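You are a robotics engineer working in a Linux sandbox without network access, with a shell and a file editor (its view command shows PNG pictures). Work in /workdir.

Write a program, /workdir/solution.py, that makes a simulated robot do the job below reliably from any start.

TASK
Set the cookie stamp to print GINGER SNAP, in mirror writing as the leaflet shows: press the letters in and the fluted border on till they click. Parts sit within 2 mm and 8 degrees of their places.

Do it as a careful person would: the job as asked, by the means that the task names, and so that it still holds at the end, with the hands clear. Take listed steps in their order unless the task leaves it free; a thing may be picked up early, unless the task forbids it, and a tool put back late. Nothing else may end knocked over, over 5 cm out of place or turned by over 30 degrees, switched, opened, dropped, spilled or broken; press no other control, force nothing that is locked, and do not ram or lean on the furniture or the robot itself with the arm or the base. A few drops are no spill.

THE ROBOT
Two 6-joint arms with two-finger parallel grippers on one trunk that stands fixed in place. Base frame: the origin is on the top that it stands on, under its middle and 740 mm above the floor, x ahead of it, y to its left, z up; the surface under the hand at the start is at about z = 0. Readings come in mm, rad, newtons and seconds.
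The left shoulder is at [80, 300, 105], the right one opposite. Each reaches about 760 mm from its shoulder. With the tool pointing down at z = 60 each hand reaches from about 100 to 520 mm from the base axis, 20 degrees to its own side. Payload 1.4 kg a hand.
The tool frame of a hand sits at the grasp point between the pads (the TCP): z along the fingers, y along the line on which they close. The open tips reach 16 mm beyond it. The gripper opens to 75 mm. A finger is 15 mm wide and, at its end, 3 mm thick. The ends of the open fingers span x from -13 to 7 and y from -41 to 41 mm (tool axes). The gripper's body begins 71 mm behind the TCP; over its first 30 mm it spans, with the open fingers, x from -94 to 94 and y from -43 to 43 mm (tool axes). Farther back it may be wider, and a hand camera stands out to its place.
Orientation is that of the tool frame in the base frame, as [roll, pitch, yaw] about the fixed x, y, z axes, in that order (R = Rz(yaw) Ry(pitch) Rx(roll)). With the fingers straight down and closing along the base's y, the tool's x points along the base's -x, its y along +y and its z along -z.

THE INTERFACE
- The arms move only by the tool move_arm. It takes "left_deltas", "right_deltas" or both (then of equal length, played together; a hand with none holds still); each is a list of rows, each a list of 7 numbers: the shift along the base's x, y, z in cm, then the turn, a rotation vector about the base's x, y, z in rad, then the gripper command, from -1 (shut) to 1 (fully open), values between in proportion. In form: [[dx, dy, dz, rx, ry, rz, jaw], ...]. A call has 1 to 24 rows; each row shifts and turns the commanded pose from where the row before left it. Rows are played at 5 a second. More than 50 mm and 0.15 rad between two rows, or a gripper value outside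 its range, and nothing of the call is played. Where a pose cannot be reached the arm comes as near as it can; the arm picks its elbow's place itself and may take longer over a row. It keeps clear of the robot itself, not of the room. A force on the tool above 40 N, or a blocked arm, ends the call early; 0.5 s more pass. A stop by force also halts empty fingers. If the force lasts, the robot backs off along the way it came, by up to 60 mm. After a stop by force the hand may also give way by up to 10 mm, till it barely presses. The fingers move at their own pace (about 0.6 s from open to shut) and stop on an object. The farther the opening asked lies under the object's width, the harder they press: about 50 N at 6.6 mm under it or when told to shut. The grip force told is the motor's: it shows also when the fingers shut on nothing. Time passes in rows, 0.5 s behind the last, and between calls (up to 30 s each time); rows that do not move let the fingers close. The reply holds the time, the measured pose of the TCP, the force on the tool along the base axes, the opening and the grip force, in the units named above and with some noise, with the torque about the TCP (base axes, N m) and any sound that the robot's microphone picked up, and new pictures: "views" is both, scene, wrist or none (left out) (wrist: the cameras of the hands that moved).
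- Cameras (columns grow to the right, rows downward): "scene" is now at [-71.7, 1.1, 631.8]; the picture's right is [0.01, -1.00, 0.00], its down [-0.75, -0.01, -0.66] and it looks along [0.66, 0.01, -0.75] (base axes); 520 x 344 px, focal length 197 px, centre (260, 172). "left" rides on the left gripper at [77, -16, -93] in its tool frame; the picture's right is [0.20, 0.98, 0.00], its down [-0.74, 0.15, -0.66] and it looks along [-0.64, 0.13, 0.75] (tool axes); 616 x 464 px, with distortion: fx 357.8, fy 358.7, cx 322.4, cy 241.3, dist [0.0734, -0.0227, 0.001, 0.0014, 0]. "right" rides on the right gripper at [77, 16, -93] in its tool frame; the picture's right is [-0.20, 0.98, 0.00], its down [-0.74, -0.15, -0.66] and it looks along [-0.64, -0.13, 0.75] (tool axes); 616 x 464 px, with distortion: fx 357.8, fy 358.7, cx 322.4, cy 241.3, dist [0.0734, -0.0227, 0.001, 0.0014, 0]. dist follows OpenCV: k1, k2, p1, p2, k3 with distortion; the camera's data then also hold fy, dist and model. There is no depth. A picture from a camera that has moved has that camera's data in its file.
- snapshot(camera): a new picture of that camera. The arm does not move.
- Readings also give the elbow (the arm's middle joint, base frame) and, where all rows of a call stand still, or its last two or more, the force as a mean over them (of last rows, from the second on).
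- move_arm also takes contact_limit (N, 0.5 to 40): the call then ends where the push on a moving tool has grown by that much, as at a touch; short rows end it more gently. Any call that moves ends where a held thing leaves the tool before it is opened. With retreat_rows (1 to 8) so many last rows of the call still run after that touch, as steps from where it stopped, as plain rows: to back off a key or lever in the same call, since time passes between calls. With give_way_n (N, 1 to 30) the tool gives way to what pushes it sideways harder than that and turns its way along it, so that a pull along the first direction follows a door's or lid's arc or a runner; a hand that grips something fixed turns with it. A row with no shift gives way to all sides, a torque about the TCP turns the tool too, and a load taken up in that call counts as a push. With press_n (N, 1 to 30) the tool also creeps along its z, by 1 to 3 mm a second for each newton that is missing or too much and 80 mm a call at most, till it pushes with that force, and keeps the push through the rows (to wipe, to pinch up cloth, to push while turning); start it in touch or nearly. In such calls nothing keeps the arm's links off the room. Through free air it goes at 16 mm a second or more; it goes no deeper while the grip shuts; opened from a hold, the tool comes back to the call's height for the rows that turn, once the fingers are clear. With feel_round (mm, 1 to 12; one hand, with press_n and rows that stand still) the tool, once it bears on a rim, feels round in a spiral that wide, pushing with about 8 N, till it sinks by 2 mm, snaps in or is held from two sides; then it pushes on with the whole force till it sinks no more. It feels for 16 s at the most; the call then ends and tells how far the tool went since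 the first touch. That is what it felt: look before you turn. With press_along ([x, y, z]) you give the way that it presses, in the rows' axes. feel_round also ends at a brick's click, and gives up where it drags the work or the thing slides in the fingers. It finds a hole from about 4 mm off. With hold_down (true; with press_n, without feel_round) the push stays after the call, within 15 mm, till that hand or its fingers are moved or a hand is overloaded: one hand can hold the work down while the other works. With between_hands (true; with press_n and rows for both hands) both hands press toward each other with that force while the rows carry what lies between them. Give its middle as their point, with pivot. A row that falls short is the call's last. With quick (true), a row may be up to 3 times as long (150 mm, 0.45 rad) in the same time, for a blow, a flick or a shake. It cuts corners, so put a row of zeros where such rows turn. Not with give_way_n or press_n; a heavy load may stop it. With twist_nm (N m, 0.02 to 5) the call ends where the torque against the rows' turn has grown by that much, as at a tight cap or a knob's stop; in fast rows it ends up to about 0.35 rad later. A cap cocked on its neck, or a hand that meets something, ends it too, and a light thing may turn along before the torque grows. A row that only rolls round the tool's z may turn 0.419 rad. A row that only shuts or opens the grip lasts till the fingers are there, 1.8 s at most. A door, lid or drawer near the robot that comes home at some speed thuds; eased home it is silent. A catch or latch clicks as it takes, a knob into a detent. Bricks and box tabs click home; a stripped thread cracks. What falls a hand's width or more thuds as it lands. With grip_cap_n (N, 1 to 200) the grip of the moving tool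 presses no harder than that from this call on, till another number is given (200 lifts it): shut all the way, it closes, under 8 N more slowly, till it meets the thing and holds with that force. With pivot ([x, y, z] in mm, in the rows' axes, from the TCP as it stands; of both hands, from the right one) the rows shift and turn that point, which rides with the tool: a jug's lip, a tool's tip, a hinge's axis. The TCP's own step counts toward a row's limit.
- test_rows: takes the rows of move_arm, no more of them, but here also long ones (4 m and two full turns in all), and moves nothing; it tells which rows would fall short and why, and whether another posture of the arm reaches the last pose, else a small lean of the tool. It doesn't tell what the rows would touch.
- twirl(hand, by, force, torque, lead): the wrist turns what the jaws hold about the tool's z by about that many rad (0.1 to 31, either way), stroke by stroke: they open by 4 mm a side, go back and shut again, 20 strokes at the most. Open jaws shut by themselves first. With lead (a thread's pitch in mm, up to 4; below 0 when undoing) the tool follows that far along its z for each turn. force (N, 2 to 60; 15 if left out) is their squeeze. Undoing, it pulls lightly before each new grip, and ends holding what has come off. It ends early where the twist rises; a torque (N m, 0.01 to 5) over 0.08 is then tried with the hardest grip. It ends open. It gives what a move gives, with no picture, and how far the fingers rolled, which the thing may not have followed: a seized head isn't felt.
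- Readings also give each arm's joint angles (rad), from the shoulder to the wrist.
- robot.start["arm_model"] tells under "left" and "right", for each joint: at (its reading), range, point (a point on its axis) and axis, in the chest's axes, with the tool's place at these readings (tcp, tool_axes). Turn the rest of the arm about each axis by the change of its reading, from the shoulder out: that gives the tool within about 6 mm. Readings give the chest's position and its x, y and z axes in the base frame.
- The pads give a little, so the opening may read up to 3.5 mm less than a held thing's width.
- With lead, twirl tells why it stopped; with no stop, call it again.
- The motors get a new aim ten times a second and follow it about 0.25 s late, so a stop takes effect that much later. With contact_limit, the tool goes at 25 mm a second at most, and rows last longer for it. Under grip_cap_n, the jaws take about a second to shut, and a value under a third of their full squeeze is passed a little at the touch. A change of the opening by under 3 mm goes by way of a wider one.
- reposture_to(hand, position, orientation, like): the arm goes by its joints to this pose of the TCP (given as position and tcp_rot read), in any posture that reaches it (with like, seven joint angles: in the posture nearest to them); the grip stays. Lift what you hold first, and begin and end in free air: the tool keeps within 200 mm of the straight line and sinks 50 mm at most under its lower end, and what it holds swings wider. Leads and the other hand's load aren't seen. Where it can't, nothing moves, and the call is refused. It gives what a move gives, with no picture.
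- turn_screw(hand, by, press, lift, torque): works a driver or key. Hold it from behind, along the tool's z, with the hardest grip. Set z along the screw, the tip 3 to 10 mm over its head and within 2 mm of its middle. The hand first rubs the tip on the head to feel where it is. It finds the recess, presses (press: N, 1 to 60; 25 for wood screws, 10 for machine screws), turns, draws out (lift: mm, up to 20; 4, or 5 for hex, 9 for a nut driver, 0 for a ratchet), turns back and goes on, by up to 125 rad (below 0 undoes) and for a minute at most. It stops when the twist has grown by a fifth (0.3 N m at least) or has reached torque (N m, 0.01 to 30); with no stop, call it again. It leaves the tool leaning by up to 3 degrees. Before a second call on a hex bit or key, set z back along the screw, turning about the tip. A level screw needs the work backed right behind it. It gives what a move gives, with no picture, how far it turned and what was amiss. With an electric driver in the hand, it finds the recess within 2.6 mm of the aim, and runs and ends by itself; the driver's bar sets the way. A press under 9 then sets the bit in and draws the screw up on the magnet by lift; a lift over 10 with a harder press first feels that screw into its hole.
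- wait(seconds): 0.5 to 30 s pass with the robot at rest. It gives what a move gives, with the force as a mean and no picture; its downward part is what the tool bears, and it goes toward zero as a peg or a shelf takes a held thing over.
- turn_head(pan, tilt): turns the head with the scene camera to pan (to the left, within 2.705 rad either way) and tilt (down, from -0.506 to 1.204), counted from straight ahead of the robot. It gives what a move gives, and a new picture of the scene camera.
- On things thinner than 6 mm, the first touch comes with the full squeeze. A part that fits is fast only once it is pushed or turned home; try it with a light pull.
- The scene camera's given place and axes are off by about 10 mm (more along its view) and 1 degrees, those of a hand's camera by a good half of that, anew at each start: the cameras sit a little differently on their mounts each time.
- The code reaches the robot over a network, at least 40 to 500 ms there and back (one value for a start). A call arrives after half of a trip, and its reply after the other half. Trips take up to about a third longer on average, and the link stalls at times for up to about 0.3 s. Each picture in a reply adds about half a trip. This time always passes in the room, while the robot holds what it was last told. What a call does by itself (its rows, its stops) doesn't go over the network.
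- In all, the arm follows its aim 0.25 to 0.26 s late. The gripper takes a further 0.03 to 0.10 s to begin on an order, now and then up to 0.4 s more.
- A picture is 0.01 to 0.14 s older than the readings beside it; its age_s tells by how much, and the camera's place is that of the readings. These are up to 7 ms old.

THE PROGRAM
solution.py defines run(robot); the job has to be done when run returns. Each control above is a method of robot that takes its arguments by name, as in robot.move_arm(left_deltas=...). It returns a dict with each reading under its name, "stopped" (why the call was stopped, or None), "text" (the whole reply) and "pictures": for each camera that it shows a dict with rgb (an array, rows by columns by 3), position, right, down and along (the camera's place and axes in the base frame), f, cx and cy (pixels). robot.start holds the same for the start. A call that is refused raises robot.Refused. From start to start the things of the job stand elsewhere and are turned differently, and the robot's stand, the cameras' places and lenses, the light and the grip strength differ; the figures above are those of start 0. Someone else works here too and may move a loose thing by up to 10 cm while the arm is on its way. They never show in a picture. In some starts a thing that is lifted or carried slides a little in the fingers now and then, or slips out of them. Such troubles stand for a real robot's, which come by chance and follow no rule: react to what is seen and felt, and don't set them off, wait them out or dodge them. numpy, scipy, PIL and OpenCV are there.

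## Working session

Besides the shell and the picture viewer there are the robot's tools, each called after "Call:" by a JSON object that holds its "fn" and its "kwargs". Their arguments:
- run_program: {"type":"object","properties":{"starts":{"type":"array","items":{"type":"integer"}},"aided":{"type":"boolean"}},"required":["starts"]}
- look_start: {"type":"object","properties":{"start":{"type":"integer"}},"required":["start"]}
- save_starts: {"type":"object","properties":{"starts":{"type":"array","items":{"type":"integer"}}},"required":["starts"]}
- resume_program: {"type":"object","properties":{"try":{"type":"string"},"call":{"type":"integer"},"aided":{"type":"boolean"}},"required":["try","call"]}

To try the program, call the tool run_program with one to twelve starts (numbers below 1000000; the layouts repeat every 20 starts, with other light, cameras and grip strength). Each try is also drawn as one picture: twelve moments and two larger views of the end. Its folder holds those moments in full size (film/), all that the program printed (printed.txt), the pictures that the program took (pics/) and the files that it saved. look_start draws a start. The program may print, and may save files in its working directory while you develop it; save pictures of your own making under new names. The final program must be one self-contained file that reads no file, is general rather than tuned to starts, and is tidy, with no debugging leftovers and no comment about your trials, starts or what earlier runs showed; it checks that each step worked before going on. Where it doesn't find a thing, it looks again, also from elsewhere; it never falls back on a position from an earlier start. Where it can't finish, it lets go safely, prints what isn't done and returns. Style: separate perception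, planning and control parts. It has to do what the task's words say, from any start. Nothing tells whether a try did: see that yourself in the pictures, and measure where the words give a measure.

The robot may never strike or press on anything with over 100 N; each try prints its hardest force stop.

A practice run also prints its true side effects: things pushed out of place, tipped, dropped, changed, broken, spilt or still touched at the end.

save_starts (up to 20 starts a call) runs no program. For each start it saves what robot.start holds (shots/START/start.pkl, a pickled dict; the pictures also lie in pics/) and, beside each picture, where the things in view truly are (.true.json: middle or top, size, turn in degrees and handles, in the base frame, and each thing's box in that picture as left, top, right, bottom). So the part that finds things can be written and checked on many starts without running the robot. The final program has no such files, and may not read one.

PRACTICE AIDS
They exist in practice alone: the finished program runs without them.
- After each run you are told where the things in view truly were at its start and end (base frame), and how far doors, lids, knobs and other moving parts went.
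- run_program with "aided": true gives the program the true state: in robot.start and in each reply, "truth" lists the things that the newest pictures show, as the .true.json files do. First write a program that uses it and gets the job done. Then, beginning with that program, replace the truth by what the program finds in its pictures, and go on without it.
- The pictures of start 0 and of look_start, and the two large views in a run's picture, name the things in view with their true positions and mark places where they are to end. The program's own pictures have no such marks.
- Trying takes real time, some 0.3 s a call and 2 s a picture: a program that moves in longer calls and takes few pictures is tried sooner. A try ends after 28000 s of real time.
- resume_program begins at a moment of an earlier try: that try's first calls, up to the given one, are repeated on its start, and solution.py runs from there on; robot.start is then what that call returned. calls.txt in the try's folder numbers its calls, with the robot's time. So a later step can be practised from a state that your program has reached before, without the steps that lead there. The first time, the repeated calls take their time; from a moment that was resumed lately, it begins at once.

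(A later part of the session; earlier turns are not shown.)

```bash
cd /workdir && cat src/d_finders.py
```

```text
def climb(rate, best, *stages):
    """Searches level poses on ever finer grids. Returns the best and its rating."""
    for stage in stages:
        poses = best @ nudges(*stage)
        ratings = rate(poses)
        best = poses[ratings.argmax()]
    return best, ratings.max()


def peaks(image, size, least):
    """Places on the table where an image from above, smoothed over size (mm), peaks."""
    smooth = cv2.GaussianBlur(image, (0, 0), size / CELL / 3)
    top = (smooth > least) & (smooth == cv2.dilate(smooth, np.ones((round(size / CELL) | 1,) * 2)))
    return TABLE[top][np.argsort(-smooth[top])]


def find_mount(shots, mount, opening):
    """Where a hand's camera sits, from the fingers in the mean of its pictures."""
    mean = Picture({**shots[0], 'rgb': np.mean([shot['rgb'] for shot in shots], 0)}, np.eye(4))
    rows, start = finger_edges(opening), inv(mount)
    poses = pose(grid(steps(14, 1.4), steps(14, 1.4), steps(20, 4))) @ start
    best = poses[mean.rate(lambda eye: rows, start, poses, width=1.5).argmax()]
    fit = mean.fit(lambda eye: rows, best, (6, 6, 10, .6, .6, .6), 2.5, prior=start)
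    return inv(fit.pose) if fit.share > .45 else mount


def find_table_sides(pictures):
    """How far the wooden top reaches to the left and to the right."""
    places, wood, seen = grid(np.arange(-40, 640, 5), steps(1000, 5), [0]), 0, 1e-6
    for picture in pictures:
        pixels, shown = picture.pixels(places), picture.sees(places)
        warmth, red = picture.sample(picture.warmth, pixels), picture.sample(picture.rgb, pixels)[:, 0]
        typical = shown & (warmth > np.percentile(warmth[shown & (norm(places, axis=1) < 600)], 70))
        wood += shown * (warmth > .68 * np.median(warmth[typical])) * (red > .55 * np.percentile(red[typical], 75))
        seen += shown
    sides = []
    for beyond in (places[:, 1] - 480, -places[:, 1] - 480):
        index = np.int32(beyond[beyond >= 0]) // 5
        share = np.bincount(index, wood[beyond >= 0]) / (np.bincount(index, seen[beyond >= 0]) + 5)
        sides.append(480 + 5 * np.cumsum(np.minimum(share, .3) - .08).argmax())
    return sides


def find_leaflet(picture, near, *stages):
    """Matches the leaflet's pattern of ink. Returns its pose and the correlation."""
    free = picture.open_to(0)
    blur = partial(cv2.GaussianBlur, ksize=(0, 0), sigmaX=min(6 * picture.scale(apply(near, (60, 0, 100))), 12))
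    dark = -blur(picture.rgb.mean(2) * free) / (blur(free) + 1e-3)
    both = np.dstack([dark, free])

    def rate(poses):
        values, seen = np.moveaxis(picture.sample(both, picture.pixels(apply(poses, LEAFLET_CELLS))), -1, 0)
        count = seen.sum(1, keepdims=True) + 1e-6
        a, b = ((v - (v * seen).sum(1, keepdims=True) / count) * seen for v in (values, LEAFLET_INK))
        return (a * b).sum(1) / (norm(a, axis=1) * norm(b, axis=1) + 1e-6) * np.minimum(count[:, 0] / 70, 1)

    return climb(rate, near, *stages)


def spot_stamp(picture, solids, height=STAMP_HEIGHT):
    """The rough pose of the largest blue patch, or None."""
    free = picture.open_to(height, solids)
    cold = np.maximum(.04 - picture.warmth, 0) * free
    coldest = cv2.GaussianBlur(picture.from_above(cold, height), (0, 0), 12 / CELL).max()
    blue = np.clip(3 * cold / max(coldest, .05) - 1, 0, 1)
    found = peaks(picture.from_above(blue, height), 90, .12)
    if not len(found):
        return None
    inside = grid(steps(30, 10), steps(60, 12), [-5])
    around = np.r_[rectangle((43, 74), -5, 12), rectangle((55, 86), -5, 12)]
    image, weights = (blue - .25) * free, np.repeat([1, -1], [len(inside), len(around)])

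    def rate(poses):
        return picture.sample(image, picture.pixels(apply(poses, np.r_[inside, around]))) @ weights

    return climb(rate, pose(found[0] + Z * height), (50, 10, 90, 12), (9, 3, 9, 3))[0]


def lock_on(picture, edges, start, spread, solids):
    """Fits a level thing that lies within about 8 mm of start."""
    best, _ = climb(lambda poses: picture.rate(edges, start, poses, solids, 1.2), start, (8, 2, 4.5, 1.5))
    return picture.fit(edges, best, spread, 3, solids)


def find_stamp(picture, near, filled, solids, slack=1.0, heights=(STAMP_HEIGHT,)):
    """The best fit of the stamp, starting from where it was and from where blue shows."""
    edges, spread, starts = partial(stamp_edges, filled=filled), np.multiply((6, 6, 3, 1, 1, 4), slack), []
    for height in heights:
        starts.append(levelled(near, height))
        spotted = spot_stamp(picture, solids, height)
        if spotted is not None:
            if len(filled) < 4:
                spotted = picture.fit(PLATE.edges, spotted, spread, 10, solids).pose
            starts += [spotted, spotted @ spin(Z, 180)]

    def worth(fit):
        return fit.merit * (1 if apart(fit.pose, near)[1] < 90 else .85)

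    best = max((lock_on(picture, edges, start, spread, solids) for start in starts), key=worth)
    return max(best, picture.fit(edges, best.pose @ spin(Z, 180), spread, 3, solids), key=worth)


def find_border(picture, near, solids):
    """The best fit of the border, starting from where it was and from where much red shows."""
    spread = (6, 6, 3, 1.5, 1.5, 4)
    fits = [] if near is None else [lock_on(picture, border_edges, near, spread, solids)]
    if fits and fits[0].share > .75 and fits[0].count > 120:
        return fits[0]
    free = picture.open_to(BORDER_HEIGHT, solids)
    rims = np.vstack([rectangle(WALL_MIDDLE, height, 12) for height in (4, BORDER_HEIGHT - 2)])
    for place in peaks(picture.from_above(picture.red * free, 18), 120, .07)[:1]:
        image = cv2.GaussianBlur((picture.red - .25) * free, (0, 0), 2.5 * picture.scale(place))
        best, _ = climb(lambda poses: picture.sample(image, picture.pixels(apply(poses, rims))).mean(1),
                        pose(place + 3 * Z), (63, 7, 90, 9), (6, 2, 8, 2))
        fits.append(lock_on(picture, border_edges, best, spread, solids))
    return max(fits, key=lambda fit: fit.merit, default=Fit(None, 0, 0))


SIGN_STEP, SIGN_SIZE, SIGN_SLIDE = .75, 39, 8
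SIGN_GRID = SIGN_STEP * grid(*[steps(SIGN_SIZE // 2, 1)] * 2, [0])
SIGN_KEYS = [(name, turn) for name in GLYPHS for turn in range(0, 180 if name in SAME_UPSIDE_DOWN else 360, 10)]
SIGN_RISES = np.linspace(BODY_HEIGHT, LETTER_HEIGHT, 6) - SIGN[2]
GLARES = 0, .5, .9


@lru_cache
def sign_masks():
    """Every glyph, and the face that it stands on, at every turn."""
    places = [(name, apply(spin(Z, -turn), SIGN_GRID)[:, :2]) for name, turn in SIGN_KEYS]
    masks = [(np.clip(.5 - GLYPHS[name].distance(points), 0, 1), on_face(points)) for name, points in places]
    return np.float32(masks).swapaxes(0, 1).reshape(2, -1, SIGN_SIZE, SIGN_SIZE)


def sign_match(layers, face, red, seen):
    """How well glyphs, given layer by layer, correlate with patches of red. Glare may pale their tops."""
    whole, matches = np.max(layers, 0), []
    area = np.maximum(face, whole > .5)
    count, total, squares = area @ seen.T + 1e-3, area @ (red * seen).T, area @ (red ** 2 * seen).T
    for glare in GLARES:
        model = area * (whole - glare * layers[-1])
        mean = model @ seen.T / count
        spread = (model ** 2 @ seen.T - count * mean ** 2 + 5) * (squares - total ** 2 / count + .004 * count)
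        matches.append((model @ (red * seen).T - mean * total) / np.sqrt(spread) - .04 * glare)
    return np.max(matches, 0), count / (area.sum(-1, keepdims=True) + 1)


def likeness(picture, name, matrix, solids):
    """How well a glyph at a pose matches the red there (1: fully), and what share of it is in view."""
    points, eye = grid(steps(12, .6), steps(14, .6), [SIGN[2]]), apply(inv(matrix), picture.eye)
    rays = points[:, :2] + SIGN_RISES[:, None, None] * (eye - points)[:, :2] / max(eye[2] - SIGN[2], 1)
    layers = np.clip(.5 - GLYPHS[name].distance(rays) * picture.scale(matrix[:3, 3]) / 2.5, 0, 1)
    points = apply(matrix, points)
    red, seen = picture.sample(picture.red, picture.pixels(points)), picture.sees(points, solids)
    match, in_view = sign_match(layers, on_face(rays[0]), red, 1. * seen)
    return match, in_view[0]


class Reading(namedtuple('Reading', 'name fit match in_view')):
    @property
    def score(self):
        return self.match + .4 * self.fit.share

    @property
    def sound(self):
        return self.score > 1.08 and self.fit.share > .62 and self.fit.count > 45 and self.in_view > .75


def read_as(picture, name, start, solids):
    fit = picture.fit(GLYPHS[name].edges, start, (4, 4, 2, .7, .7, 8), 1.6, solids)
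    return Reading(name, fit, *likeness(picture, name, fit.pose, solids))


def read_letter(picture, pixel, level, solids):
    """The likeliest readings of an upright letter whose red lies about a pixel, the best first."""
    centre = picture.on_level(pixel, level + SIGN[2])
    span = steps(SIGN_SIZE // 2 + SIGN_SLIDE, 1)
    points = centre + SIGN_STEP * grid(span, span, [0])
    red, seen = (np.lib.stride_tricks.sliding_window_view(np.float32(image).reshape(len(span), -1), (SIGN_SIZE,) * 2)
                 .reshape(-1, SIGN_SIZE ** 2)
                 for image in (picture.sample(picture.red, picture.pixels(points)), picture.sees(points, solids)))
    sight = (picture.eye - centre)[:2] / (picture.eye - centre)[2]
    glyphs, faces = sign_masks()

    def layer(masks, rise):
        return np.roll(masks, np.round(-sight * rise / SIGN_STEP).astype(int), (1, 2)).reshape(len(masks), -1)

    match, in_view = sign_match([layer(glyphs, rise) for rise in SIGN_RISES], layer(faces, SIGN_RISES[0]), red, seen)
    match *= np.minimum(in_view + .3, 1)
    slides, tried, readings = SIGN_STEP * grid(*[steps(SIGN_SLIDE, 1)] * 2, [0]), [], []
    for index in np.argsort(-match.max(1))[:40]:
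        name, turn = SIGN_KEYS[index]
        if len(tried) > 4 or match[index].max() < max(match.max() - .15, .35):
            break
        if not any(name == other and abs((turn - angle + 180) % 360 - 180) < 40 for other, angle in tried):
            tried.append((name, turn))
            start = pose(centre + slides[match[index].argmax()] - SIGN) @ spin(Z, turn)
            readings.append(read_as(picture, name, start, solids))
    return sorted(readings, key=lambda reading: -reading.score)


def read_again(picture, name, near, solids):
    """Looks for a known letter near its last place."""
    rate = partial(picture.rate, GLYPHS[name].edges, near, solids=solids, width=.7)
    return read_as(picture, name, climb(rate, near, (12, 1.5, 4, 4))[0], solids)


def tipped_edges(eye):
    return WHOLE_BODY.edges(eye, creases=True)


def pale_spots(picture, free, least):
    """Places where something of a letter's size is paler than what is round it."""
    pale = picture.from_above(picture.rgb.min(2), 16)
    seen = picture.from_above(free, 16) * (norm(TABLE - picture.eye, axis=-1) < 350)
    shares = [cv2.GaussianBlur(seen, (0, 0), size / CELL) for size in (5, 15)]
    inner, outer = (cv2.GaussianBlur(pale * seen, (0, 0), size / CELL) / (share + 1e-3)
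                    for size, share in zip((5, 15), shares))
    return peaks((inner - outer) / (outer + 25) * (shares[0] > .8), 8, least) + 16 * Z


def turns(axis, tips, headings):
    heading, tip = grid(np.arange(0, headings, 10), tips).T
    return spin(Z, heading) @ spin(axis, tip)


LYING = np.r_[turns(Y, [90], 180), turns(X, [90, 180], 180)]
LEANING = np.r_[turns(Y, [35, 62], 360), turns(X, [35, 62], 360)]


def plain(picture, matrix, solids):
    """Whether the faces of a body that show, but for the one with the sign, are each of one pale colour."""
    warmth = []
    for face, plane in enumerate(WHOLE_BODY.solid):
        points = MIDDLE + grid(steps(5, 1), steps(7, 1), steps(7, 1))
        points = apply(matrix, points - np.outer(gap(plane[None], points), plane[:3]))
        pixels = picture.pixels(points[picture.sees(points, solids)])
        slant = unit(picture.eye - points.mean(0)) @ matrix[:3, :3] @ plane[:3]
        if face != 2 and slant > .3 and len(pixels) > 500:
            green = picture.sample(picture.rgb, pixels)[:, 1]
            if green.std() > .3 * green.mean() or picture.sample(picture.red, pixels).mean() > .15:
                return False
            warmth.append(picture.sample(picture.warmth, pixels).mean())
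    return -.08 < min(warmth, default=1) < .22


def sign_side(picture, matrix):
    """A body's pose, turned so that its sign is where red shows, or else out of sight."""
    options = matrix @ pose(MIDDLE) @ spin(X, [0, 90, 180, 270]) @ pose(-MIDDLE)
    points = apply(matrix, MIDDLE) + grid(steps(24, .8), steps(24, .8), [0])
    red, rays = picture.sample(picture.red, picture.pixels(points)), 2 * (points - picture.eye)

    def borne_out(option):
        sign, body = (behind(placed(solid, pose(-picture.eye) @ option), rays, 0) for solid in (SIGN_SOLID, BODY.solid))
        faces_camera = apply(inv(option), picture.eye)[2] > BODY_HEIGHT
        return (red - .1) @ (sign & (faces_camera | ~body))

    return max(options, key=borne_out)


def fit_body(picture, start, level, tilt, solids):
    """Fits a letter's bare body, and slides it along the line of sight till it rests on a level."""
    fit = picture.fit(tipped_edges, start, (4, 4, 2, tilt, tilt, 10), 2, solids)
    ray, lowest = apply(fit.pose, MIDDLE) - picture.eye, apply(fit.pose, LETTER.corners)[:, 2].min()
    whole = picture.sees(apply(fit.pose, LETTER.corners)).mean() > .7
    sound = whole and fit.count > 35 and plain(picture, fit.pose, solids)
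    return Fit(pose(ray * (level - lowest) / ray[2]) @ fit.pose, fit.share * sound, fit.count)


def find_tipped(picture, spot, level, solids):
    """The best fit of a letter that lies, leans or stands on its head at a pale spot."""
    fits, shifts = [], nudges(10.5, 1.5)
    for turned, tilt, favour in ((LYING, 1, 1), (LEANING, 12, .8)):
        heights = level - apply(turned, LETTER.corners - MIDDLE)[..., 2].min(1)
        starts = pose(picture.on_level(picture.pixels(spot), heights[:, None])) @ turned @ pose(-MIDDLE)
        ratings = np.array([picture.rate(tipped_edges, start, shifts @ start, solids) for start in starts])
        for index in np.argsort(-ratings.max(1))[:10]:
            start = shifts[ratings[index].argmax()] @ starts[index]
            fit = picture.fit(tipped_edges, start, (4, 4, 2, tilt, tilt, 10), 2, solids)
            fits.append((fit.merit * favour, fit))
        best = max(fits, key=lambda fit: fit[0])[1]
        if not .55 < best.share < .9:
            break
    return fit_body(picture, sign_side(picture, best.pose), level, 1, solids)


def follow_tipped(picture, near, solids):
    """The best fit of a tipped letter near its last place."""
    middle = pose(apply(near, MIDDLE))
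    poses = middle @ nudges(15, 1.5, 8, 4) @ inv(middle) @ near
    start = poses[picture.rate(tipped_edges, near, poses, solids).argmax()]
    tilt = 1 if abs(lean(near) - 90) < 6 else 8
    return fit_body(picture, start, apply(near, LETTER.corners)[:, 2].min(), tilt, solids)


def find_held(picture, part, tool, solids, may_slide):
    """Where a part sits between the fingers, or None. It has slid only if the picture clearly says so."""
    axes = tool[:3, :3]
    give, swing, least = (2, 9, .75) if part.name == BORDER_NAME else (1, 36, .7)
    firm, loose = (.6, .3 * give, .6, .5 * give, 1.5, .5), (4, .5 * give, 4, give, 8, give)
    fit = picture.fit(part.edges, part.pose, firm, 1.5, solids, axes)
    if may_slide and fit.share < .8:
        guesses = []
        for turn in steps(swing, swing / 6):
            start = tool @ shift(0, 0, TIP) @ spin(Y, turn) @ shift(0, 0, -TIP) @ inv(tool) @ part.pose
            poses = pose(grid(steps(12, 1.5), [0], steps(12, 1.5)) @ axes.T / give) @ start
            ratings = picture.rate(part.edges, start, poses, solids, 1 / give)
            guesses.append((ratings.max(), poses[ratings.argmax()]))
        starts = [part.pose] + [start for _, start in sorted(guesses, key=lambda guess: -guess[0])[:3]]
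        slid = max((picture.fit(part.edges, start, loose, 2, solids, axes) for start in starts),
                   key=lambda fit: fit.share)
        reads = part.name not in GLYPHS or np.less(*(likeness(picture, part.name, one.pose, solids)[0]
                                                     for one in (fit, slid)))
        if reads and slid.share > max(fit.share + .15, least) and slid.count > 30:
            fit = slid
    return fit.pose if fit.share > .6 and fit.count > 25 else None
```

```bash
cd /workdir && cat src/e_world.py
```

```text
BORDER_NAME, TIPPED = 'border', '?'
CELLS = TABLE[4::8, 4::8].reshape(-1, 3)


def view_quality(rays):
    """How well a letter can be read along rays from the camera."""
    distance = norm(rays, axis=-1)
    return np.clip((430 - distance) / 130, 0, 1) * np.clip((-rays[..., 2] / distance - .4) / .25, 0, 1)


def ways_round(name):
    return spin(Z, [0, 180] if name == BORDER_NAME or name in SAME_UPSIDE_DOWN + TIPPED else [0])


class Part:
    """A loose letter or the border. A letter that does not stand upright has no name yet."""

    def __init__(self, name, matrix):
        self.name, self.pose, self.seen, self.evidence = name, matrix, None, 0

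    @property
    def shape(self):
        return BORDER if self.name == BORDER_NAME else LETTER

    @property
    def edges(self):
        return {BORDER_NAME: border_edges, TIPPED: tipped_edges}.get(self.name) or GLYPHS[self.name].edges

    @property
    def middle(self):
        return apply(self.pose, MIDDLE)

    def solids(self):
        return [placed(solid, self.pose) for solid in (WALLS if self.name == BORDER_NAME else [LETTER.solid])]

    def update(self, matrix, picture):
        """Takes a new sighting; a part that looks the same both ways keeps its way round."""
        self.pose = min(matrix @ ways_round(self.name), key=lambda turned: apart(turned, self.pose)[1])
        self.seen = picture

    def take(self, reading, weight, picture):
        """Counts a reading for or against the letter's name and turn."""
        agrees = reading.name == self.name and any(
            apart(turned, self.pose)[1] < 40 for turned in reading.fit.pose @ ways_round(self.name))
        self.evidence = min(self.evidence + (weight if agrees else -weight), 1.5)
        if agrees or self.evidence < 0:
            self.name, self.evidence = reading.name, abs(self.evidence)
            self.update(reading.fit.pose, picture)


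class World:
    """What is known of the table, brought up to date by every picture."""

    def __init__(self, leaflet, stamp, sides):
        self.leaflet, self.leaflet_doubt, self.stamp, self.stamp_seen = leaflet, 30, stamp, None
        self.parts, self.filled, self.framed = [], set(), False
        self.at_hand, self.clicked, self.loose, self.puzzles = None, set(), set(), Counter()
        self.sides, self.bare = sides, np.zeros(TABLE.shape[:2], np.float32)
        self.on_table = (np.abs(CELLS[:, 1] - (sides[0] - sides[1]) / 2) < sum(sides) / 2 - 70) & (CELLS[:, 0] > 70)
        self.interest = 1.0 * self.on_table * (np.hypot(CELLS[:, 0] - 60, np.abs(CELLS[:, 1]) - 300) < 580)

    def named(self, name):
        return [part for part in self.parts if part.name == name]

    def letters(self):
        return [part for part in self.parts if part.name != BORDER_NAME]

    def leaflet_solid(self):
        return placed(LEAFLET_SOLID, self.leaflet)

    def room(self):
        """What may stand beyond the table's sides and behind the leaflet."""
        back = apply(self.leaflet, 195 * X)[0]
        planes = (0, -1, 0, self.sides[0] - 30), (0, 1, 0, self.sides[1] - 30), (-1, 0, 0, back)
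        return [np.array([plane]) for plane in planes]

    def stamp_solids(self):
        return [placed(solid, self.stamp) for solid in (FOOT, PLATE.solid)]

    def in_sockets(self, solid, but=None):
        return [placed(solid, self.stamp @ SEATS[socket]) for socket in self.filled - {but}]

    def on_stamp(self):
        """The stamp with the letters in it."""
        return self.stamp_solids() + self.in_sockets(LETTER.solid)

    def walls(self):
        borders = [Part(BORDER_NAME, self.stamp @ BORDER_SEAT)] if self.framed else self.named(BORDER_NAME)
        return [solid for border in borders for solid in border.solids()]

    def solids(self, but=None):
        loose = [solid for part in self.parts if part is not but for solid in part.solids()]
        return [self.leaflet_solid(), *self.on_stamp(), *loose, *(self.walls() if self.framed else ())]

    def wonder_about(self, place, radius, weight):
        self.interest += weight * self.on_table * np.exp(-.5 * (norm(CELLS[:, :2] - place[:2], axis=1) / radius) ** 2)

    def forget(self, part):
        if part in self.parts:
            self.parts.remove(part)
        self.wonder_about(part.middle, 70, 2)

    def missing(self):
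        return [name for socket, name in enumerate(TEXT) if socket not in self.filled]

    def lacking(self, held=None, unsure=()):
        """Whether any letter is neither set, nor held, nor known to be somewhere."""
        known = Counter(part.name for part in self.parts + [held] if part and part not in unsure)
        return (Counter(self.missing()) - known).total() > known[TIPPED]

    def doubtful(self):
        """The letters that have not been read for sure, or of which there seem to be too many."""
        return [part for part in self.letters() if part.name != TIPPED and (
            part.evidence < .3 or len(self.named(part.name)) > self.missing().count(part.name))]

    def seated(self):
        """The keys of the parts in their seats: a letter's socket, or the border's name."""
        return self.filled | ({BORDER_NAME} if self.framed else set())

    def hear(self, sounds):
        """A snap is put down to the part at hand. After a pop, any seated part may have come loose."""
        if 'snap' in sounds:
            self.clicked.add(self.at_hand)
        if 'pop' in sounds:
            self.loose = self.seated()

    def seat(self, key):
        """Notes that a part is in its seat. Setting a letter may loosen those beside it."""
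        if key == BORDER_NAME:
            self.framed = True
            self.loose.add(key)
        else:
            self.filled.add(key)
            self.loose |= self.filled

    def unseat(self, key):
        if key == BORDER_NAME:
            self.framed = False
            self.parts.append(Part(BORDER_NAME, self.stamp @ BORDER_SEAT))
        for keys in (self.filled, self.clicked, self.loose):
            keys.discard(key)
        self.wonder_about(self.stamp[:3, 3], 70, 3)

    def observe(self, picture, held=None):
        self.observe_leaflet(picture)
        self.observe_stamp(picture)
        if not self.framed and not (held and held.name == BORDER_NAME):
            self.observe_border(picture)
        self.observe_table(picture)
        if len(self.filled) < len(TEXT):
            self.observe_letters(picture, held)

    def observe_leaflet(self, picture):
        """A narrow view tells little of how the leaflet is turned: it replaces a wider one only after a move."""
        found, match = find_leaflet(picture, self.leaflet, (30, 6, 4, 2), (4, 2, 1, 1))
        if match < .8:
            found, match = find_leaflet(picture, self.leaflet, (120, 15, 12, 6), (12, 4, 4, 2))
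        if match > .85:
            shown = LEAFLET_CELLS[picture.sees(apply(found, LEAFLET_CELLS))]
            doubt, change = np.clip(.3 * (95 - len(shown)), 0, 8), apply(found, shown) - apply(self.leaflet, shown)
            if doubt <= self.leaflet_doubt or norm(change, axis=1).mean() > 25:
                self.leaflet, self.leaflet_doubt = found, doubt

    def observe_stamp(self, picture):
        fit = find_stamp(picture, self.stamp, self.filled, [self.leaflet_solid(), *self.walls()])
        if moved(fit.pose, self.stamp, 8, 3):
            sound = fit.share > .78 and fit.count > 85
        else:
            sound = fit.share > .55 and fit.count > 85 or fit.merit > 55
        if sound and lean(fit.pose) < 5 and view_quality(fit.pose[:3, 3] - picture.eye):
            self.stamp, self.stamp_seen = fit.pose, picture

    def observe_border(self, picture):
        known = next(iter(self.named(BORDER_NAME)), None)
        fit = find_border(picture, known and known.pose, [self.leaflet_solid(), *self.on_stamp()])
        if fit.share < .68:
            return
        stayed = known and apart(fit.pose, known.pose)[0] < 10 and fit.count > 90
        if stayed or fit.count > 140 and view_quality(fit.pose[:3, 3] - picture.eye):
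            if not known:
                known = Part(BORDER_NAME, fit.pose)
                self.parts.append(known)
            known.update(fit.pose, picture)

    def observe_table(self, picture):
        """Marks where bare wood shows, and loses interest in what has been seen."""
        solids, signs = self.solids(), CELLS + SIGN
        near = np.clip((430 - norm(TABLE - picture.eye, axis=-1)) / 150, 0, 1)
        weight = .7 * near * picture.from_above(picture.open_to(0, solids), 0)
        self.bare += weight * ((picture.from_above(picture.warmth, 0) > .17) - self.bare)
        seen = .4 * picture.sees(signs) + .55 * picture.sees(signs, solids)
        self.interest *= 1 - view_quality(signs - picture.eye) * seen

    def observe_letters(self, picture, held):
        """Reads every red spot, follows the known letters and, if any is lacking, looks into what is left over."""
        walls = self.walls()
        solids = self.on_stamp() + walls
        free = (picture.open_to(LETTER_HEIGHT, [self.leaflet_solid()])
                * picture.open_to(0, walls + self.in_sockets(SIGN_SOLID), 3))
        spots = peaks(picture.from_above(picture.red * free, LETTER_HEIGHT), 20, .04) + Z * LETTER_HEIGHT
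        near = spots[norm(spots - picture.eye, axis=1) < 420][:14]
        unread = [spot for spot in near if not self.read_spot(picture, spot, solids)]
        expected = [part for part in self.letters()
                    if picture.distance(part.middle) < 300 and picture.sees(part.middle[None]).all()]
        for part in expected:
            if part.seen is not picture:
                self.follow(picture, part, free, spots, solids)
        if self.lacking(held, [part for part in expected + self.named(TIPPED) if part.seen is not picture]):
            unread += self.observe_tipped(picture, solids)
            for spot in unread:
                self.puzzle_over(picture, spot)

    def levels_under(self, picture, spot):
        """The heights at which a letter with its red at a spot may stand."""
        over_stamp = apply(inv(self.stamp), picture.on_level(picture.pixels(spot), STAMP_HEIGHT + 18))
        if (np.abs(over_stamp[:2]) > (60, 90)).any():
            return [2]
        return [2, STAMP_HEIGHT, STAMP_HEIGHT - 9] if self.stamp_seen is picture or not self.filled else []

    def read_spot(self, picture, spot, solids):
        readings = sorted((reading for level in self.levels_under(picture, spot)
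                           for reading in read_letter(picture, picture.pixels(spot), level, solids)),
                          key=lambda reading: -reading.score)
        if not readings or not readings[0].sound:
            return False
        best, found = readings[0], Part(readings[0].name, readings[0].fit.pose)
        for socket, seat in enumerate(SEATS):
            if TEXT[socket] == best.name and not all(
                    moved(found.pose, way, 5, 10) for way in self.stamp @ seat @ ways_round(best.name)):
                if socket not in self.filled:
                    self.seat(socket)
                return True
        lead = best.score - max([other.score for other in readings if other.name != best.name], default=0)
        weight = .01 + min(lead / .12, 1) * max(view_quality(found.middle - picture.eye), .1)
        namesakes = self.named(best.name) if len(self.named(best.name)) >= self.missing().count(best.name) else []
        same = [part for part in self.letters() if norm(part.middle - found.middle) < (
            40 if part in namesakes and part.seen is not picture else 18)]
        part = min(same, key=lambda part: norm(part.middle - found.middle), default=found)
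        if part is found:
            self.parts.append(part)
        part.take(best, weight, picture)
        return True

    def follow(self, picture, part, free, spots, solids):
        """Finds a known letter again, or forgets it where its place is seen empty."""
        if part.name == TIPPED:
            fit = follow_tipped(picture, part.pose, solids)
            fit = fit if fit.share > .66 else None
        else:
            reading = read_again(picture, part.name, part.pose, solids)
            fit = reading.fit if reading.score > 1 and reading.fit.share > .5 and reading.fit.count > 30 else None
        if fit:
            return part.update(fit.pose, picture)
        around = part.middle + grid([-14, 14], [-14, 14], [12])
        in_view = picture.sample(free, picture.pixels(around)).all() and picture.sees(around, self.solids(part)).all()
        if part.name == TIPPED:
            spots = pale_spots(picture, free, .2)
        if in_view and not (norm(spots - part.middle, axis=1) < 35).any():
            self.forget(part)

    def observe_tipped(self, picture, solids):
        """Fits a letter's body to pale spots that nothing known accounts for. Returns those where none fits."""
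        foot, plate = self.stamp_solids()
        known = [solid for part in self.letters() if part.seen is picture for solid in part.solids()]
        free = (picture.open_to(16, [self.leaflet_solid()], -10) * picture.open_to(0, solids[2:] + known, 3)
                * np.maximum(picture.open_to(0, [foot], 3), 1 - picture.open_to(0, [plate], -2)))
        unexplained = []
        for spot in [spot for spot in pale_spots(picture, free, .27) if gap(self.leaflet_solid(), spot) > 0][:3]:
            fits = [find_tipped(picture, spot, level, solids) for level in self.levels_under(picture, spot)]
            fit = max(fits, key=lambda fit: fit.merit, default=Fit(None, 0, 0))
            if fit.share < .72 or lean(fit.pose) < 12 or view_quality(spot - picture.eye) < .6:
                unexplained.append(spot)
                continue
            found = Part(TIPPED, fit.pose)
            self.parts = [part for part in self.parts if part.name == BORDER_NAME or part.seen is picture
                          or norm(part.middle - found.middle) > 22] + [found]
            found.seen = picture
        return unexplained

    def puzzle_over(self, picture, spot):
        """Marks a spot that was not made out for another look, with less hope each time."""
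        offsets = [norm(picture.pixels(part.middle) - picture.pixels(spot)) for part in self.letters()]
        if min(offsets, default=np.inf) > 25 * picture.scale(spot) and self.levels_under(picture, spot):
            place = tuple(spot[:2] // 40)
            self.wonder_about(spot, 15, 5 * .4 ** self.puzzles[place])
            self.puzzles[place] += view_quality(spot - picture.eye)

    def check_socket(self, picture, socket):
        """How high (mm) the right letter stands over its seat: inf where it is not there, None where it is unclear."""
        name, seat = TEXT[socket], self.stamp @ SEATS[socket]
        solids = [*self.in_sockets(UNDER_SIGN, socket), *self.stamp_solids(), *self.walls()]
        poses = seat @ shift(0, 0, np.arange(0, 11.))
        start = poses[picture.rate(GLYPHS[name].edges, seat, poses, solids, .7).argmax()]
        fit = picture.fit(GLYPHS[name].edges, start, (.3, .3, 3, 1, 1, 1.5), 1.5, solids)
        reading, offset = Reading(name, fit, *likeness(picture, name, fit.pose, solids)), untwist(inv(seat) @ fit.pose)
        if self.stamp_seen is not picture or reading.in_view < .8:
            return None
        if reading.match > .7 and reading.score > 1 and norm(offset[:2]) < 2:
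            return offset[2]
        return np.inf if reading.score < .8 else None

    def check_border(self, picture):
        """How high (mm) the border's highest corner stands over its seat, or None where that is unclear."""
        seat = self.stamp @ BORDER_SEAT
        fit = picture.fit(border_edges, seat, (.4, .4, 4, 3, 3, .4), 5, self.on_stamp())
        if self.stamp_seen is not picture or fit.share < .6 or fit.count < 120:
            return None
        return (apply(inv(seat) @ fit.pose, BORDER.corners) - BORDER.corners)[:, 2].max()
```

```bash
cd /workdir && cat src/f_planning.py
```

```text
# ======================================================================================
# Planning
# ======================================================================================

JOINTS = [0, 1, 3, 4, 5, 6]
LETTER_OPENING, BORDER_OPENING = 34.0, 18.0


class Trouble(Exception):
    """A step did not work; the job looks again and plans anew."""


def from_segment(points, start, end):
    run = end - start
    part = np.clip(((points - start) * run).sum(-1) / (run * run).sum(-1), 0, 1)
    return norm(points - start - part[..., None] * run, axis=-1)


class ArmModel:
    """An arm's kinematics, with the errors of its readings and its camera's place on the hand."""

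    def __init__(self, start, side):
        model, chest = start['arm_model'][side], np.array(start['chest position'])
        self.side, self.at, self.range = side, np.array(model['at'])[JOINTS], np.array(model['range'])[JOINTS]
        self.point, self.axis = np.array(model['point'])[JOINTS] + chest, unit(np.array(model['axis'])[JOINTS])
        self.home = pose(model['tcp'] + chest, Rotation.from_matrix(np.transpose(model['tool_axes'])).as_matrix())
        self.offsets, self.stand = np.zeros(6), np.eye(4)
        point, axis = self.point, self.axis
        wrist = point[4] + axis[4] * np.linalg.lstsq(np.c_[axis[4], -axis[5]], point[5] - point[4], rcond=None)[0][0]
        links = np.diff([*point[:4], wrist], axis=0)
        links -= np.outer(links @ axis[1], axis[1])
        self.wrist = apply(inv(self.home), wrist)
        self.shoulder, self.links = norm(links[0, :2]), norm(links[1:], axis=1)
        self.sign = np.sign(np.diag(self.angles(self.forward(self.at + .01 * np.eye(6))) - self.angles(self.home)))
        self.zero = self.at - self.sign * self.angles(self.home)
        self.mount = self.given_mount = inv(read_pose(start, side)) @ camera_pose(start['pictures'][side])

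    def chain(self, joints, count):
        matrix = np.eye(4)
        for i in range(count):
            turn = spin(self.axis[i], np.degrees(joints[..., i] - self.at[i]))
            turn[..., :3, 3] = self.point[i] - turn[..., :3, :3] @ self.point[i]
            matrix = matrix @ turn
        return matrix

    def forward(self, joints):
        """The tool's pose as the robot reads it."""
        return self.chain(joints, 6) @ self.home

    def angles(self, tools):
        """The arm's angles in closed form: a turning plane with three links, then two turns of the wrist."""
        wrist = tools[..., :3, 3] + tools[..., :3, :3] @ self.wrist
        x, y, z = np.moveaxis(wrist - [*self.point[0, :2], self.point[1, 2]], -1, 0)
        azimuth = np.arctan2(y, x)
        local = spin(Z, -np.degrees(azimuth)) @ tools
        pitch, aside = np.arctan2(local[..., 0, 2], -local[..., 2, 2]), np.arcsin(np.clip(local[..., 1, 2], -1, 1))
        ahead = local[..., 0, :3] * np.cos(pitch)[..., None] + local[..., 2, :3] * np.sin(pitch)[..., None]
        upper, lower, hand = self.links
        out, up = np.hypot(x, y) - self.shoulder - hand * np.sin(pitch), z + hand * np.cos(pitch)
        bend = np.arccos(np.clip((out ** 2 + up ** 2 - upper ** 2 - lower ** 2) / (2 * upper * lower), -1, 1))
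        rise = np.arctan2(up, out) + np.arctan2(lower * np.sin(bend), upper + lower * np.cos(bend))
        roll = np.arctan2(ahead[..., 1], -ahead[..., 0])
        return np.stack([azimuth, rise, bend, pitch - rise + bend, aside, roll], -1)

    def inverse(self, tools):
        return self.zero + self.sign * self.angles(tools)

    def tool(self, joints):
        """The tool's true pose."""
        return self.stand @ self.forward(joints + self.offsets)

    def joints(self, tools):
        return self.inverse(inv(self.stand) @ tools) - self.offsets

    def margin(self, joints):
        """How far (rad) the joints are from their limits and the elbow from being straight."""
        room = np.minimum(joints - self.range[:, 0], self.range[:, 1] - joints).min(-1)
        return np.minimum(room, (joints[..., 2] - self.zero[2] - max(-self.offsets[2], 0)) * .5 - .12)

    def within_reach(self, tool):
        """The joints for a pose in free air; at the end of the arm's reach the fingers point outward a little."""
        tip = apply(tool, TIP * Z)
        axis = unit(np.cross(tip - self.point[0], Z))
        joints = self.joints(pose(tip) @ spin(axis, np.arange(0, 20.)) @ pose(-tip) @ tool)
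        return joints[(np.minimum(self.margin(joints), .04) - .006 * np.arange(20)).argmax()]

    def wrist_gap(self, joints, solids):
        """How far (mm) the wrist stays from solids."""
        points = apply(self.chain(joints, 4), self.point[3:5])
        return np.min([gap(solid, points).min(-1) for solid in solids], 0) - 50

    def self_gap(self, joints):
        """How far (mm) the hand is from where the robot stops it for its own body's sake."""
        hand = np.r_[grid([-94, 0], [-45, 45], [-71, -100]), [(0, 0, 15), (90, 0, -90), (70, 0, -120)]]
        points = apply(self.forward(joints), hand)
        shoulder, elbow = apply(self.chain(joints, 1), self.point[1:2]), apply(self.chain(joints, 2), self.point[2:3])
        upper_arm = from_segment(points, shoulder, elbow) - np.repeat([92, 80], [8, 3])
        column = from_segment(points, self.point[0] * [1, 1, 0], self.point[0] * [1, 1, 0] + 110 * Z) - 80
        pole = norm(points[..., :2] + [30, 0], axis=-1) - 125
        return np.min([upper_arm, column, pole], (0, -1))

    def calibrate(self, sightings, guess, doubt):
        """Fits the readings' errors to sightings: shots, each with the stamp's pose in the camera's frame.

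        doubt tells how far (mm) the stamp may be from the guess. Returns the stamp and the worst miss.
        """
        joints, stamps = np.array([shot.joints for shot, _ in sightings]), np.array([seen for _, seen in sightings])

        def misses(values):
            self.offsets, self.stand = values[:6], twist(values[6:12])
            stamp = levelled(guess, STAMP_HEIGHT) @ shift(*values[12:14], 0) @ spin(Z, values[14])
            return stamp, untwist(inv(stamp) @ self.tool(joints) @ self.mount @ stamps) / np.repeat([1, .007], 3)

        spread = np.repeat([.05, 5, .01, doubt], [6, 3, 3, 3])
        best = least_squares(lambda values: np.r_[misses(values)[1].ravel(), values / spread], np.zeros(15),
                             x_scale=spread, loss='soft_l1')
        stamp, errors = misses(best.x)
        return stamp, norm(errors, axis=1).max()


def read_pose(reading, side):
    return pose(reading[side + '_position'], Rotation.from_euler('xyz', reading[side + '_tcp_rot']).as_matrix())


def raised(matrix, height):
    return shift(0, 0, height) @ matrix


def clearance(tools, points, solids, floor=0.):
    """How far points on the tool stay from solids and over a floor, for each pose (up to 40 mm)."""
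    gaps = np.empty(len(tools))
    for first in range(0, len(tools), 500):
        places = apply(tools[first:first + 500], points).astype(np.float32)
        least, middle = np.minimum(places[..., 2].min(1) - floor, 40), places.mean(1)
        radius = norm(points - points.mean(0), axis=1).max()
        for solid in solids:
            near = gap(solid, middle) < radius + 40
            least[near] = np.minimum(least[near], gap(solid.astype(np.float32), places[near]).min(1))
        gaps[first:first + 500] = least
    return gaps


def opening_for(part):
    return BORDER_OPENING if part.name == BORDER_NAME else LETTER_OPENING


def grips_for(name):
    """The poses of the tool, in a part's frame, in which it may be gripped.

    The two flattest grips on an upright letter are shallow ones, for a letter close to an arm's base.
    """
    if name == BORDER_NAME:
        x, side, turn, tilt = grid([-10, 10], [-1, 1], [0, 180], steps(20, 10)).T
        tips = shift(x, side * WALL_MIDDLE[1], BORDER_HEIGHT - 11) @ spin(Z, turn)
    elif name == TIPPED:
        turn, tilt = grid([0, 90, 180, 270], np.arange(-180, 180, 6)).T
        return pose(MIDDLE) @ spin(Z, turn) @ spin(Y, -tilt) @ DOWN @ shift(0, 0, -TIP - 1)
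    else:
        turn, tilt = grid([0, 90, 180, 270], np.r_[-43.5, -39, steps(35, 5)]).T
        tips = spin(Z, turn) @ shift(np.where(tilt < -35, 0, tilt / 6 - 1.5), 0, 15 + .08 * np.abs(tilt))
    return tips @ spin(Y, -tilt) @ DOWN @ shift(0, 0, -TIP)


def squared(grip, planned):
    """A grip as it is once the fingers have shut and turned the part to face them."""
    axis = planned[:3, 1]
    result = pose(grip[:3, 3], twist(np.r_[0, 0, 0, np.cross(grip[:3, 1], axis)])[:3, :3] @ grip[:3, :3])
    return pose(axis * (axis @ apply(planned, TIP * Z) - axis @ apply(result, TIP * Z))) @ result


def tool_tilt(tools):
    """Degrees between the fingers and straight down."""
    return 180 - lean(tools)


Pick = namedtuple('Pick', 'cost arm part grip')
Put = namedtuple('Put', 'cost pose seat')


class Planner:
    """Chooses views, grips, places to put things and ways between them."""

    FLOOR, STOPOVER, HOPELESS = 32., 8., 100.

    def __init__(self, world, arms, permits):
        """permits(arm, tool) tells whether the robot lets a hand come down to a pose."""
        self.world, self.arms, self.permits, self.failures = world, arms, permits, []
        self.parking, self.parked = {}, {}
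        for arm in arms:
            self.choose_parking(arm)

    def choose_parking(self, arm):
        """A posture out to the arm's own side, as far as there is room, and a box round the arm there."""
        azimuths = np.arange(35, -15, -5) * np.sign(arm.point[0, 1])
        tools, room = shift(*arm.point[0, :2], 0) @ spin(Z, azimuths) @ shift(220, 0, 160) @ DOWN, self.world.room()
        spare = np.minimum(clearance(tools, PALM, room), arm.wrist_gap(arm.joints(tools), room))
        tool = tools[np.minimum(spare, 20).argmax()]
        points = np.r_[apply(tool, PALM), arm.point[0] + grid([-110, 45], [-45, 45], [0])][:, :2]
        self.parking[arm] = arm.joints(tool)
        self.parked[arm] = box((*points.min(0) - 10, 0), (*points.max(0) + 10, 500))

    def obstacles(self, arm, but=None):
        leaflet = self.world.leaflet_solid() - [0, 0, 0, self.world.leaflet_doubt]
        others = [self.parked[other] for other in self.arms if other is not arm]
        return [leaflet, *self.world.solids(but)[1:], *self.world.room(), *others]

    def effort(self, arm, tools, opening, solids):
        """The cost of working at tool poses: near limits, near things, or where it went wrong before."""
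        flat = tools.reshape(-1, 4, 4)
        cost, joints = np.full(len(flat), np.inf), arm.joints(flat)
        margin = np.minimum(arm.margin(joints), arm.margin(arm.joints(raised(flat, 22))) + .02)
        able = (margin > .02) & (tool_tilt(flat) < 48)
        own, room = arm.self_gap(joints[able]), clearance(flat[able], hand_points(opening), solids)
        room = np.minimum(room, arm.wrist_gap(joints[able], self.world.room()))
        cost[able] = (16 * np.maximum(.22 - margin[able], 0) + (tool_tilt(flat[able]) / 22) ** 2
                      + .2 * np.clip(12 - own, 0, 12) + 5 * (own < -8)
                      + .4 * np.maximum(7 - room, 0) + 3 * np.maximum(2 - room, 0)
                      + np.where((own < -50) | (room < -2), np.inf, 0))
        for other, tool in self.failures:
            if other is arm:
                change = flat - tool
                cost += 3 * (norm(change[:, :3, 3], axis=1) < 25) * (norm(change[:, :3, :3], axis=(1, 2)) < .3)
        return cost.reshape(tools.shape[:-2])

    def seating(self, arm, part, grips, seats):
        """For each grip, the cost of setting the part into the best of its seats, and which that is."""
        if not len(seats):
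            return np.full(len(grips), np.inf), np.zeros(len(grips), int)
        tools = (levelled(self.world.stamp, STAMP_HEIGHT) @ seats)[:, None] @ grips
        cost = self.effort(arm, tools, opening_for(part), self.obstacles(arm, part))
        outward = np.degrees(np.arcsin(-grips[:, 2, 0]))
        usable = (np.abs(grips[:, 1, 1]) > .97) & (tool_tilt(grips) < 38)
        if part.name != BORDER_NAME:
            usable &= apply(grips, FINGER[[0, 4]])[..., 2].min(1) > SOCKET_DEPTH + .5
        return np.where(usable, cost.min(0) + .12 * np.maximum(8 - outward, 0), np.inf), cost.argmin(0)

    def rests(self, part):
        """Level poses on bare table, clear of everything else."""
        half = part.shape.corners[-1, :2] + (4 if part.name == BORDER_NAME else 10)
        outline = np.vstack([rectangle(half * size, 8, 7) for size in (.6, 1)])
        x, y, turn = grid(np.arange(130, 490, 20), steps(340, 20), np.arange(0, 360, 30)).T
        rests = shift(x, y, 0) @ spin(Z, turn)
        cells = np.round((apply(rests, outline)[..., :2] - TABLE[0, 0, :2]) / CELL).astype(int)
        bare = cv2.erode(self.world.bare, np.ones((5, 5)))[cells[..., 0], cells[..., 1]].min(1)
        room = clearance(rests, outline, self.world.solids(part) + self.world.room(), -40)
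        fitness = np.minimum(room, 25) - 60 * np.maximum(.5 - bare, 0) - np.abs(y) / 60
        spots = []
        while len(spots) < 20 and fitness.max() > -10:
            here = norm(rests[:, :2, 3] - rests[fitness.argmax(), :2, 3], axis=1)
            spots.append(np.flatnonzero((here < 1) & (fitness > fitness.max() - 10)))
            fitness[here < 45] = -np.inf
        spots = np.concatenate(spots or [np.zeros(0, int)])
        return rests[spots], .15 * np.maximum(20 - room[spots], 0) + 12 * np.maximum(.5 - bare[spots], 0)

    def onward(self, part, rests, seats):
        """The cost of the next step from poses on the table: to seat the part or, lying, to right it."""
        cost, upright = np.full(len(rests), self.HOPELESS), lean(rests[0]) < 1
        grips = grips_for(('I' if part.name == TIPPED else part.name) if upright else TIPPED)
        for arm in self.arms:
            if upright and len(seats):
                later = self.seating(arm, part, grips, seats)[0]
            else:
                later = np.where(tool_tilt(grips) < (1 if upright else 56), 0, np.inf)
            later[tool_tilt(rests[0] @ grips) > 38] = np.inf
            for index in np.argsort(later)[:min(6, np.isfinite(later).sum())]:
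                now = self.effort(arm, rests @ grips[index], opening_for(part), self.obstacles(arm, part))
                cost = np.minimum(cost, now + later[index])
        return cost + (0 if upright else self.STOPOVER)

    def stopovers(self, part, seats):
        """A function that gives the best way to put the part on the table from a grip."""
        rests, crowding = self.rests(part)
        faces = [np.eye(4)] + [spin(axis, turn) for axis in (X, Y) for turn in (90, -90) if part.name != BORDER_NAME]

        def grounded(turned):
            return raised(turned, -apply(turned, part.shape.corners)[:, 2].min()) if lean(turned) > 1 else turned

        @lru_cache
        def onward(face):
            return self.onward(part, rests @ grounded(faces[face]), seats)

        def best(arm, grip):
            puts = [Put(np.inf, None, None)]
            for index, face in enumerate(faces if len(rests) else ()):
                tool = face @ grip
                excess = max(tool_tilt(tool) - 33, 0)
                if excess < 23 and abs(tool[2, 1]) < .3:
                    poses = rests @ grounded(spin(unit(np.cross(Z, tool[:3, 2]) + 1e-9), excess) @ face)
                    cost = self.effort(arm, poses @ grip, opening_for(part), self.obstacles(arm, part))
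                    cost += onward(index) + crowding + self.STOPOVER + (excess / 12) ** 2
                    puts.append(Put(cost.min(), poses[cost.argmin()], None))
            return min(puts, key=lambda put: put.cost)

        return best

    def choose_pick(self, part, seats):
        """The arm and the grip with which a part gets to its seat most easily."""
        grips, options = grips_for(part.name), []
        for arm in self.arms:
            tools, inward = part.pose @ grips, pose(3 * unit((arm.point[0] - part.middle) * [1, 1, 0]))
            cost = self.effort(arm, tools, opening_for(part), self.obstacles(arm, part))
            seating = self.seating(arm, part, grips, seats)[0]
            for i in np.flatnonzero(np.isfinite(cost) & (np.abs(tools[:, 2, 1]) < .5)):
                if arm.self_gap(arm.joints(tools[i])) > 0 or self.permits(arm, inward @ tools[i]):
                    options.append((cost[i], seating[i], arm, grips[i]))
        picks = [Pick(cost + seating, arm, part, grip) for cost, seating, arm, grip in options]
        best, stopover = min(picks, key=lambda pick: pick.cost, default=Pick(np.inf, None, part, None)), None
        for cost, _, arm, grip in sorted(options, key=lambda option: option[0]):
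            if cost + self.STOPOVER < best.cost:
                stopover = stopover or self.stopovers(part, seats)
                best = min(best, Pick(cost + stopover(arm, grip).cost, arm, part, grip), key=lambda pick: pick.cost)
        return best

    def choose_put(self, arm, part, grip, seats):
        """Where a held part goes: into a seat if it can, else onto the table for a new grip."""
        (cost,), (index,) = self.seating(arm, part, grip[None], seats)
        puts = [Put(cost - 3, None, seats[index])] if np.isfinite(cost) else []
        if cost > self.STOPOVER:
            puts.append(self.stopovers(part, seats)(arm, grip))
        return min(puts, key=lambda put: put.cost)

    def choose_press(self, target, opening):
        """The arm, and the tool's pose in a target's frame, to press on it with the fingers closing along its y."""
        turn, tilt = grid([0, 180] if opening else [0, 90, 180, 270], steps(30, 10)).T
        poses = spin(Z, turn) @ spin(Y, -tilt) @ DOWN
        tips = apply(poses, FINGER[[0, 4]] * [1, 0, 1])
        lowest = np.exp(-tips[..., 2:]) / np.exp(-tips[..., 2:]).sum(1, keepdims=True)
        poses = pose(-(tips * lowest).sum(1)) @ poses
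        costs = np.array([self.effort(arm, raised(target @ poses, 10), opening, self.obstacles(arm))
                          for arm in self.arms]) + turn % 180 / 90
        if not np.isfinite(costs.min()):
            raise Trouble('the place to press is out of reach')
        arm, index = np.unravel_index(costs.argmin(), costs.shape)
        return self.arms[arm], poses[index]

    def safety(self, arm, joints, points):
        """How much room (mm) the hand has in postures that it passes through."""
        room = clearance(arm.tool(joints), points, self.obstacles(arm), self.FLOOR)
        wrist = arm.wrist_gap(joints, self.world.room())
        return np.min([room, wrist, arm.self_gap(joints) + 15, 400 * arm.margin(joints) + 15], 0)

    def choose_view(self, views, gains, now, points, room):
        """The safe view with the most gain for the way there, and that gain."""
        gains = gains * .4 ** views.uses / (1 + .4 * np.abs(views.joints - now).max(1))
        gains *= np.clip(self.safety(views.arm, views.joints, points) - room, 0, 1)
        return gains.argmax(), gains.max()

    def route(self, arm, start, goal, points):
        """Postures that lead to a goal with room all the way, if need be over higher and nearer ones."""
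        def eased(joints, up, back):
            tool = arm.tool(joints)
            return arm.joints(pose(up * Z - back * unit((tool[:3, 3] - arm.point[0]) * [1, 1, 0])) @ tool)

        ways = [[goal]]
        for up, back in ((30, 0), (30, 50), (0, -50), (70, 0), (70, 70), (70, -70), (30, 120), (120, 140), (130, -60)):
            first, last = eased(start, up, back), eased(goal, up, back)
            ways += [[eased((start + goal) / 2, up, back), goal], [first, goal], [last, goal], [first, last, goal]]
        ends = np.minimum(self.safety(arm, np.array([start, goal]), points) - 1, 18)
        best, most = None, -6
        for way in ways:
            legs = zip([start] + way, way)
            path = np.vstack([np.linspace(a, b, 3 + int(np.abs(b - a).max() / .04)) for a, b in legs])
            places = arm.tool(path)[:, :3, 3]
            needed = np.min([end + .1 * norm(places - place, axis=1) for end, place in zip(ends, places[[0, -1]])], 0)
            spare = (self.safety(arm, path, points) - np.minimum(needed, 18)).min()
            if spare >= 0:
                return way
            if spare > most:
                best, most = way, spare
        if best is None:
            raise Trouble('no free way')
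        return best


class Views:
    """Postures from which a hand's camera looks down on the table."""

    def __init__(self, arm, shot):
        self.arm, self.lens = arm, Picture(shot, arm.mount, hand_solids(JAW_OPEN))
        rows, columns = self.lens.valid.shape
        flat = (grid(range(rows), range(columns))[:, ::-1] - self.lens.centre) / self.lens.focal
        seen = self.lens.sees(apply(arm.mount, 300 * np.c_[flat, np.ones(len(flat))])).reshape(rows, columns)
        self.mask = cv2.erode(seen.astype(np.float32), np.ones((31, 31)))
        azimuth, radius, height, turn, tilt, aside = np.random.default_rng(0).uniform(
            (-110, 130, 80, -115, -45, -25), (110, 540, 210, 115, 20, 25), (9000, 6)).T
        tools = (shift(*arm.point[0, :2], 0) @ spin(Z, azimuth) @ shift(radius, 0, height)
                 @ spin(Z, turn) @ spin(Y, -tilt) @ spin(X, aside) @ DOWN)
        joints = arm.joints(tools)
        self.joints = joints[(arm.margin(joints) > .12) & (arm.self_gap(joints) > 20) & (tools[:, 0, 3] > 60)]
        self.uses = np.zeros(len(self.joints))

    def showing(self, points):
        """For each posture and point, whether the point is in the picture."""
        return self.lens.sample(self.mask, self.lens.pixels(apply(inv(self.arm.tool(self.joints)), points)))

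    def quality(self, points):
        """For each posture and point, how well the camera sees it, and from how far."""
        rays = points - (self.arm.tool(self.joints) @ self.arm.mount)[:, None, :3, 3]
        return view_quality(rays) * self.showing(points), norm(rays, axis=-1)

    def of_whole(self, points):
        """For each posture, how good a close view of all of some points it gives."""
        quality, distance = self.quality(points)
        return quality.mean(1) ** 3 * np.clip(1.6 - distance.mean(1) / 300, 0, 1)

    def of_cells(self, interest):
        """For each posture, how much of what is of interest on the table it shows."""
        near = norm(CELLS - self.arm.point[0], axis=1) < 680
        cells = np.argsort(-interest * near)[:1200]
        return sum(self.quality(CELLS[some] + SIGN)[0] @ interest[some] for some in np.array_split(cells, 8))
```

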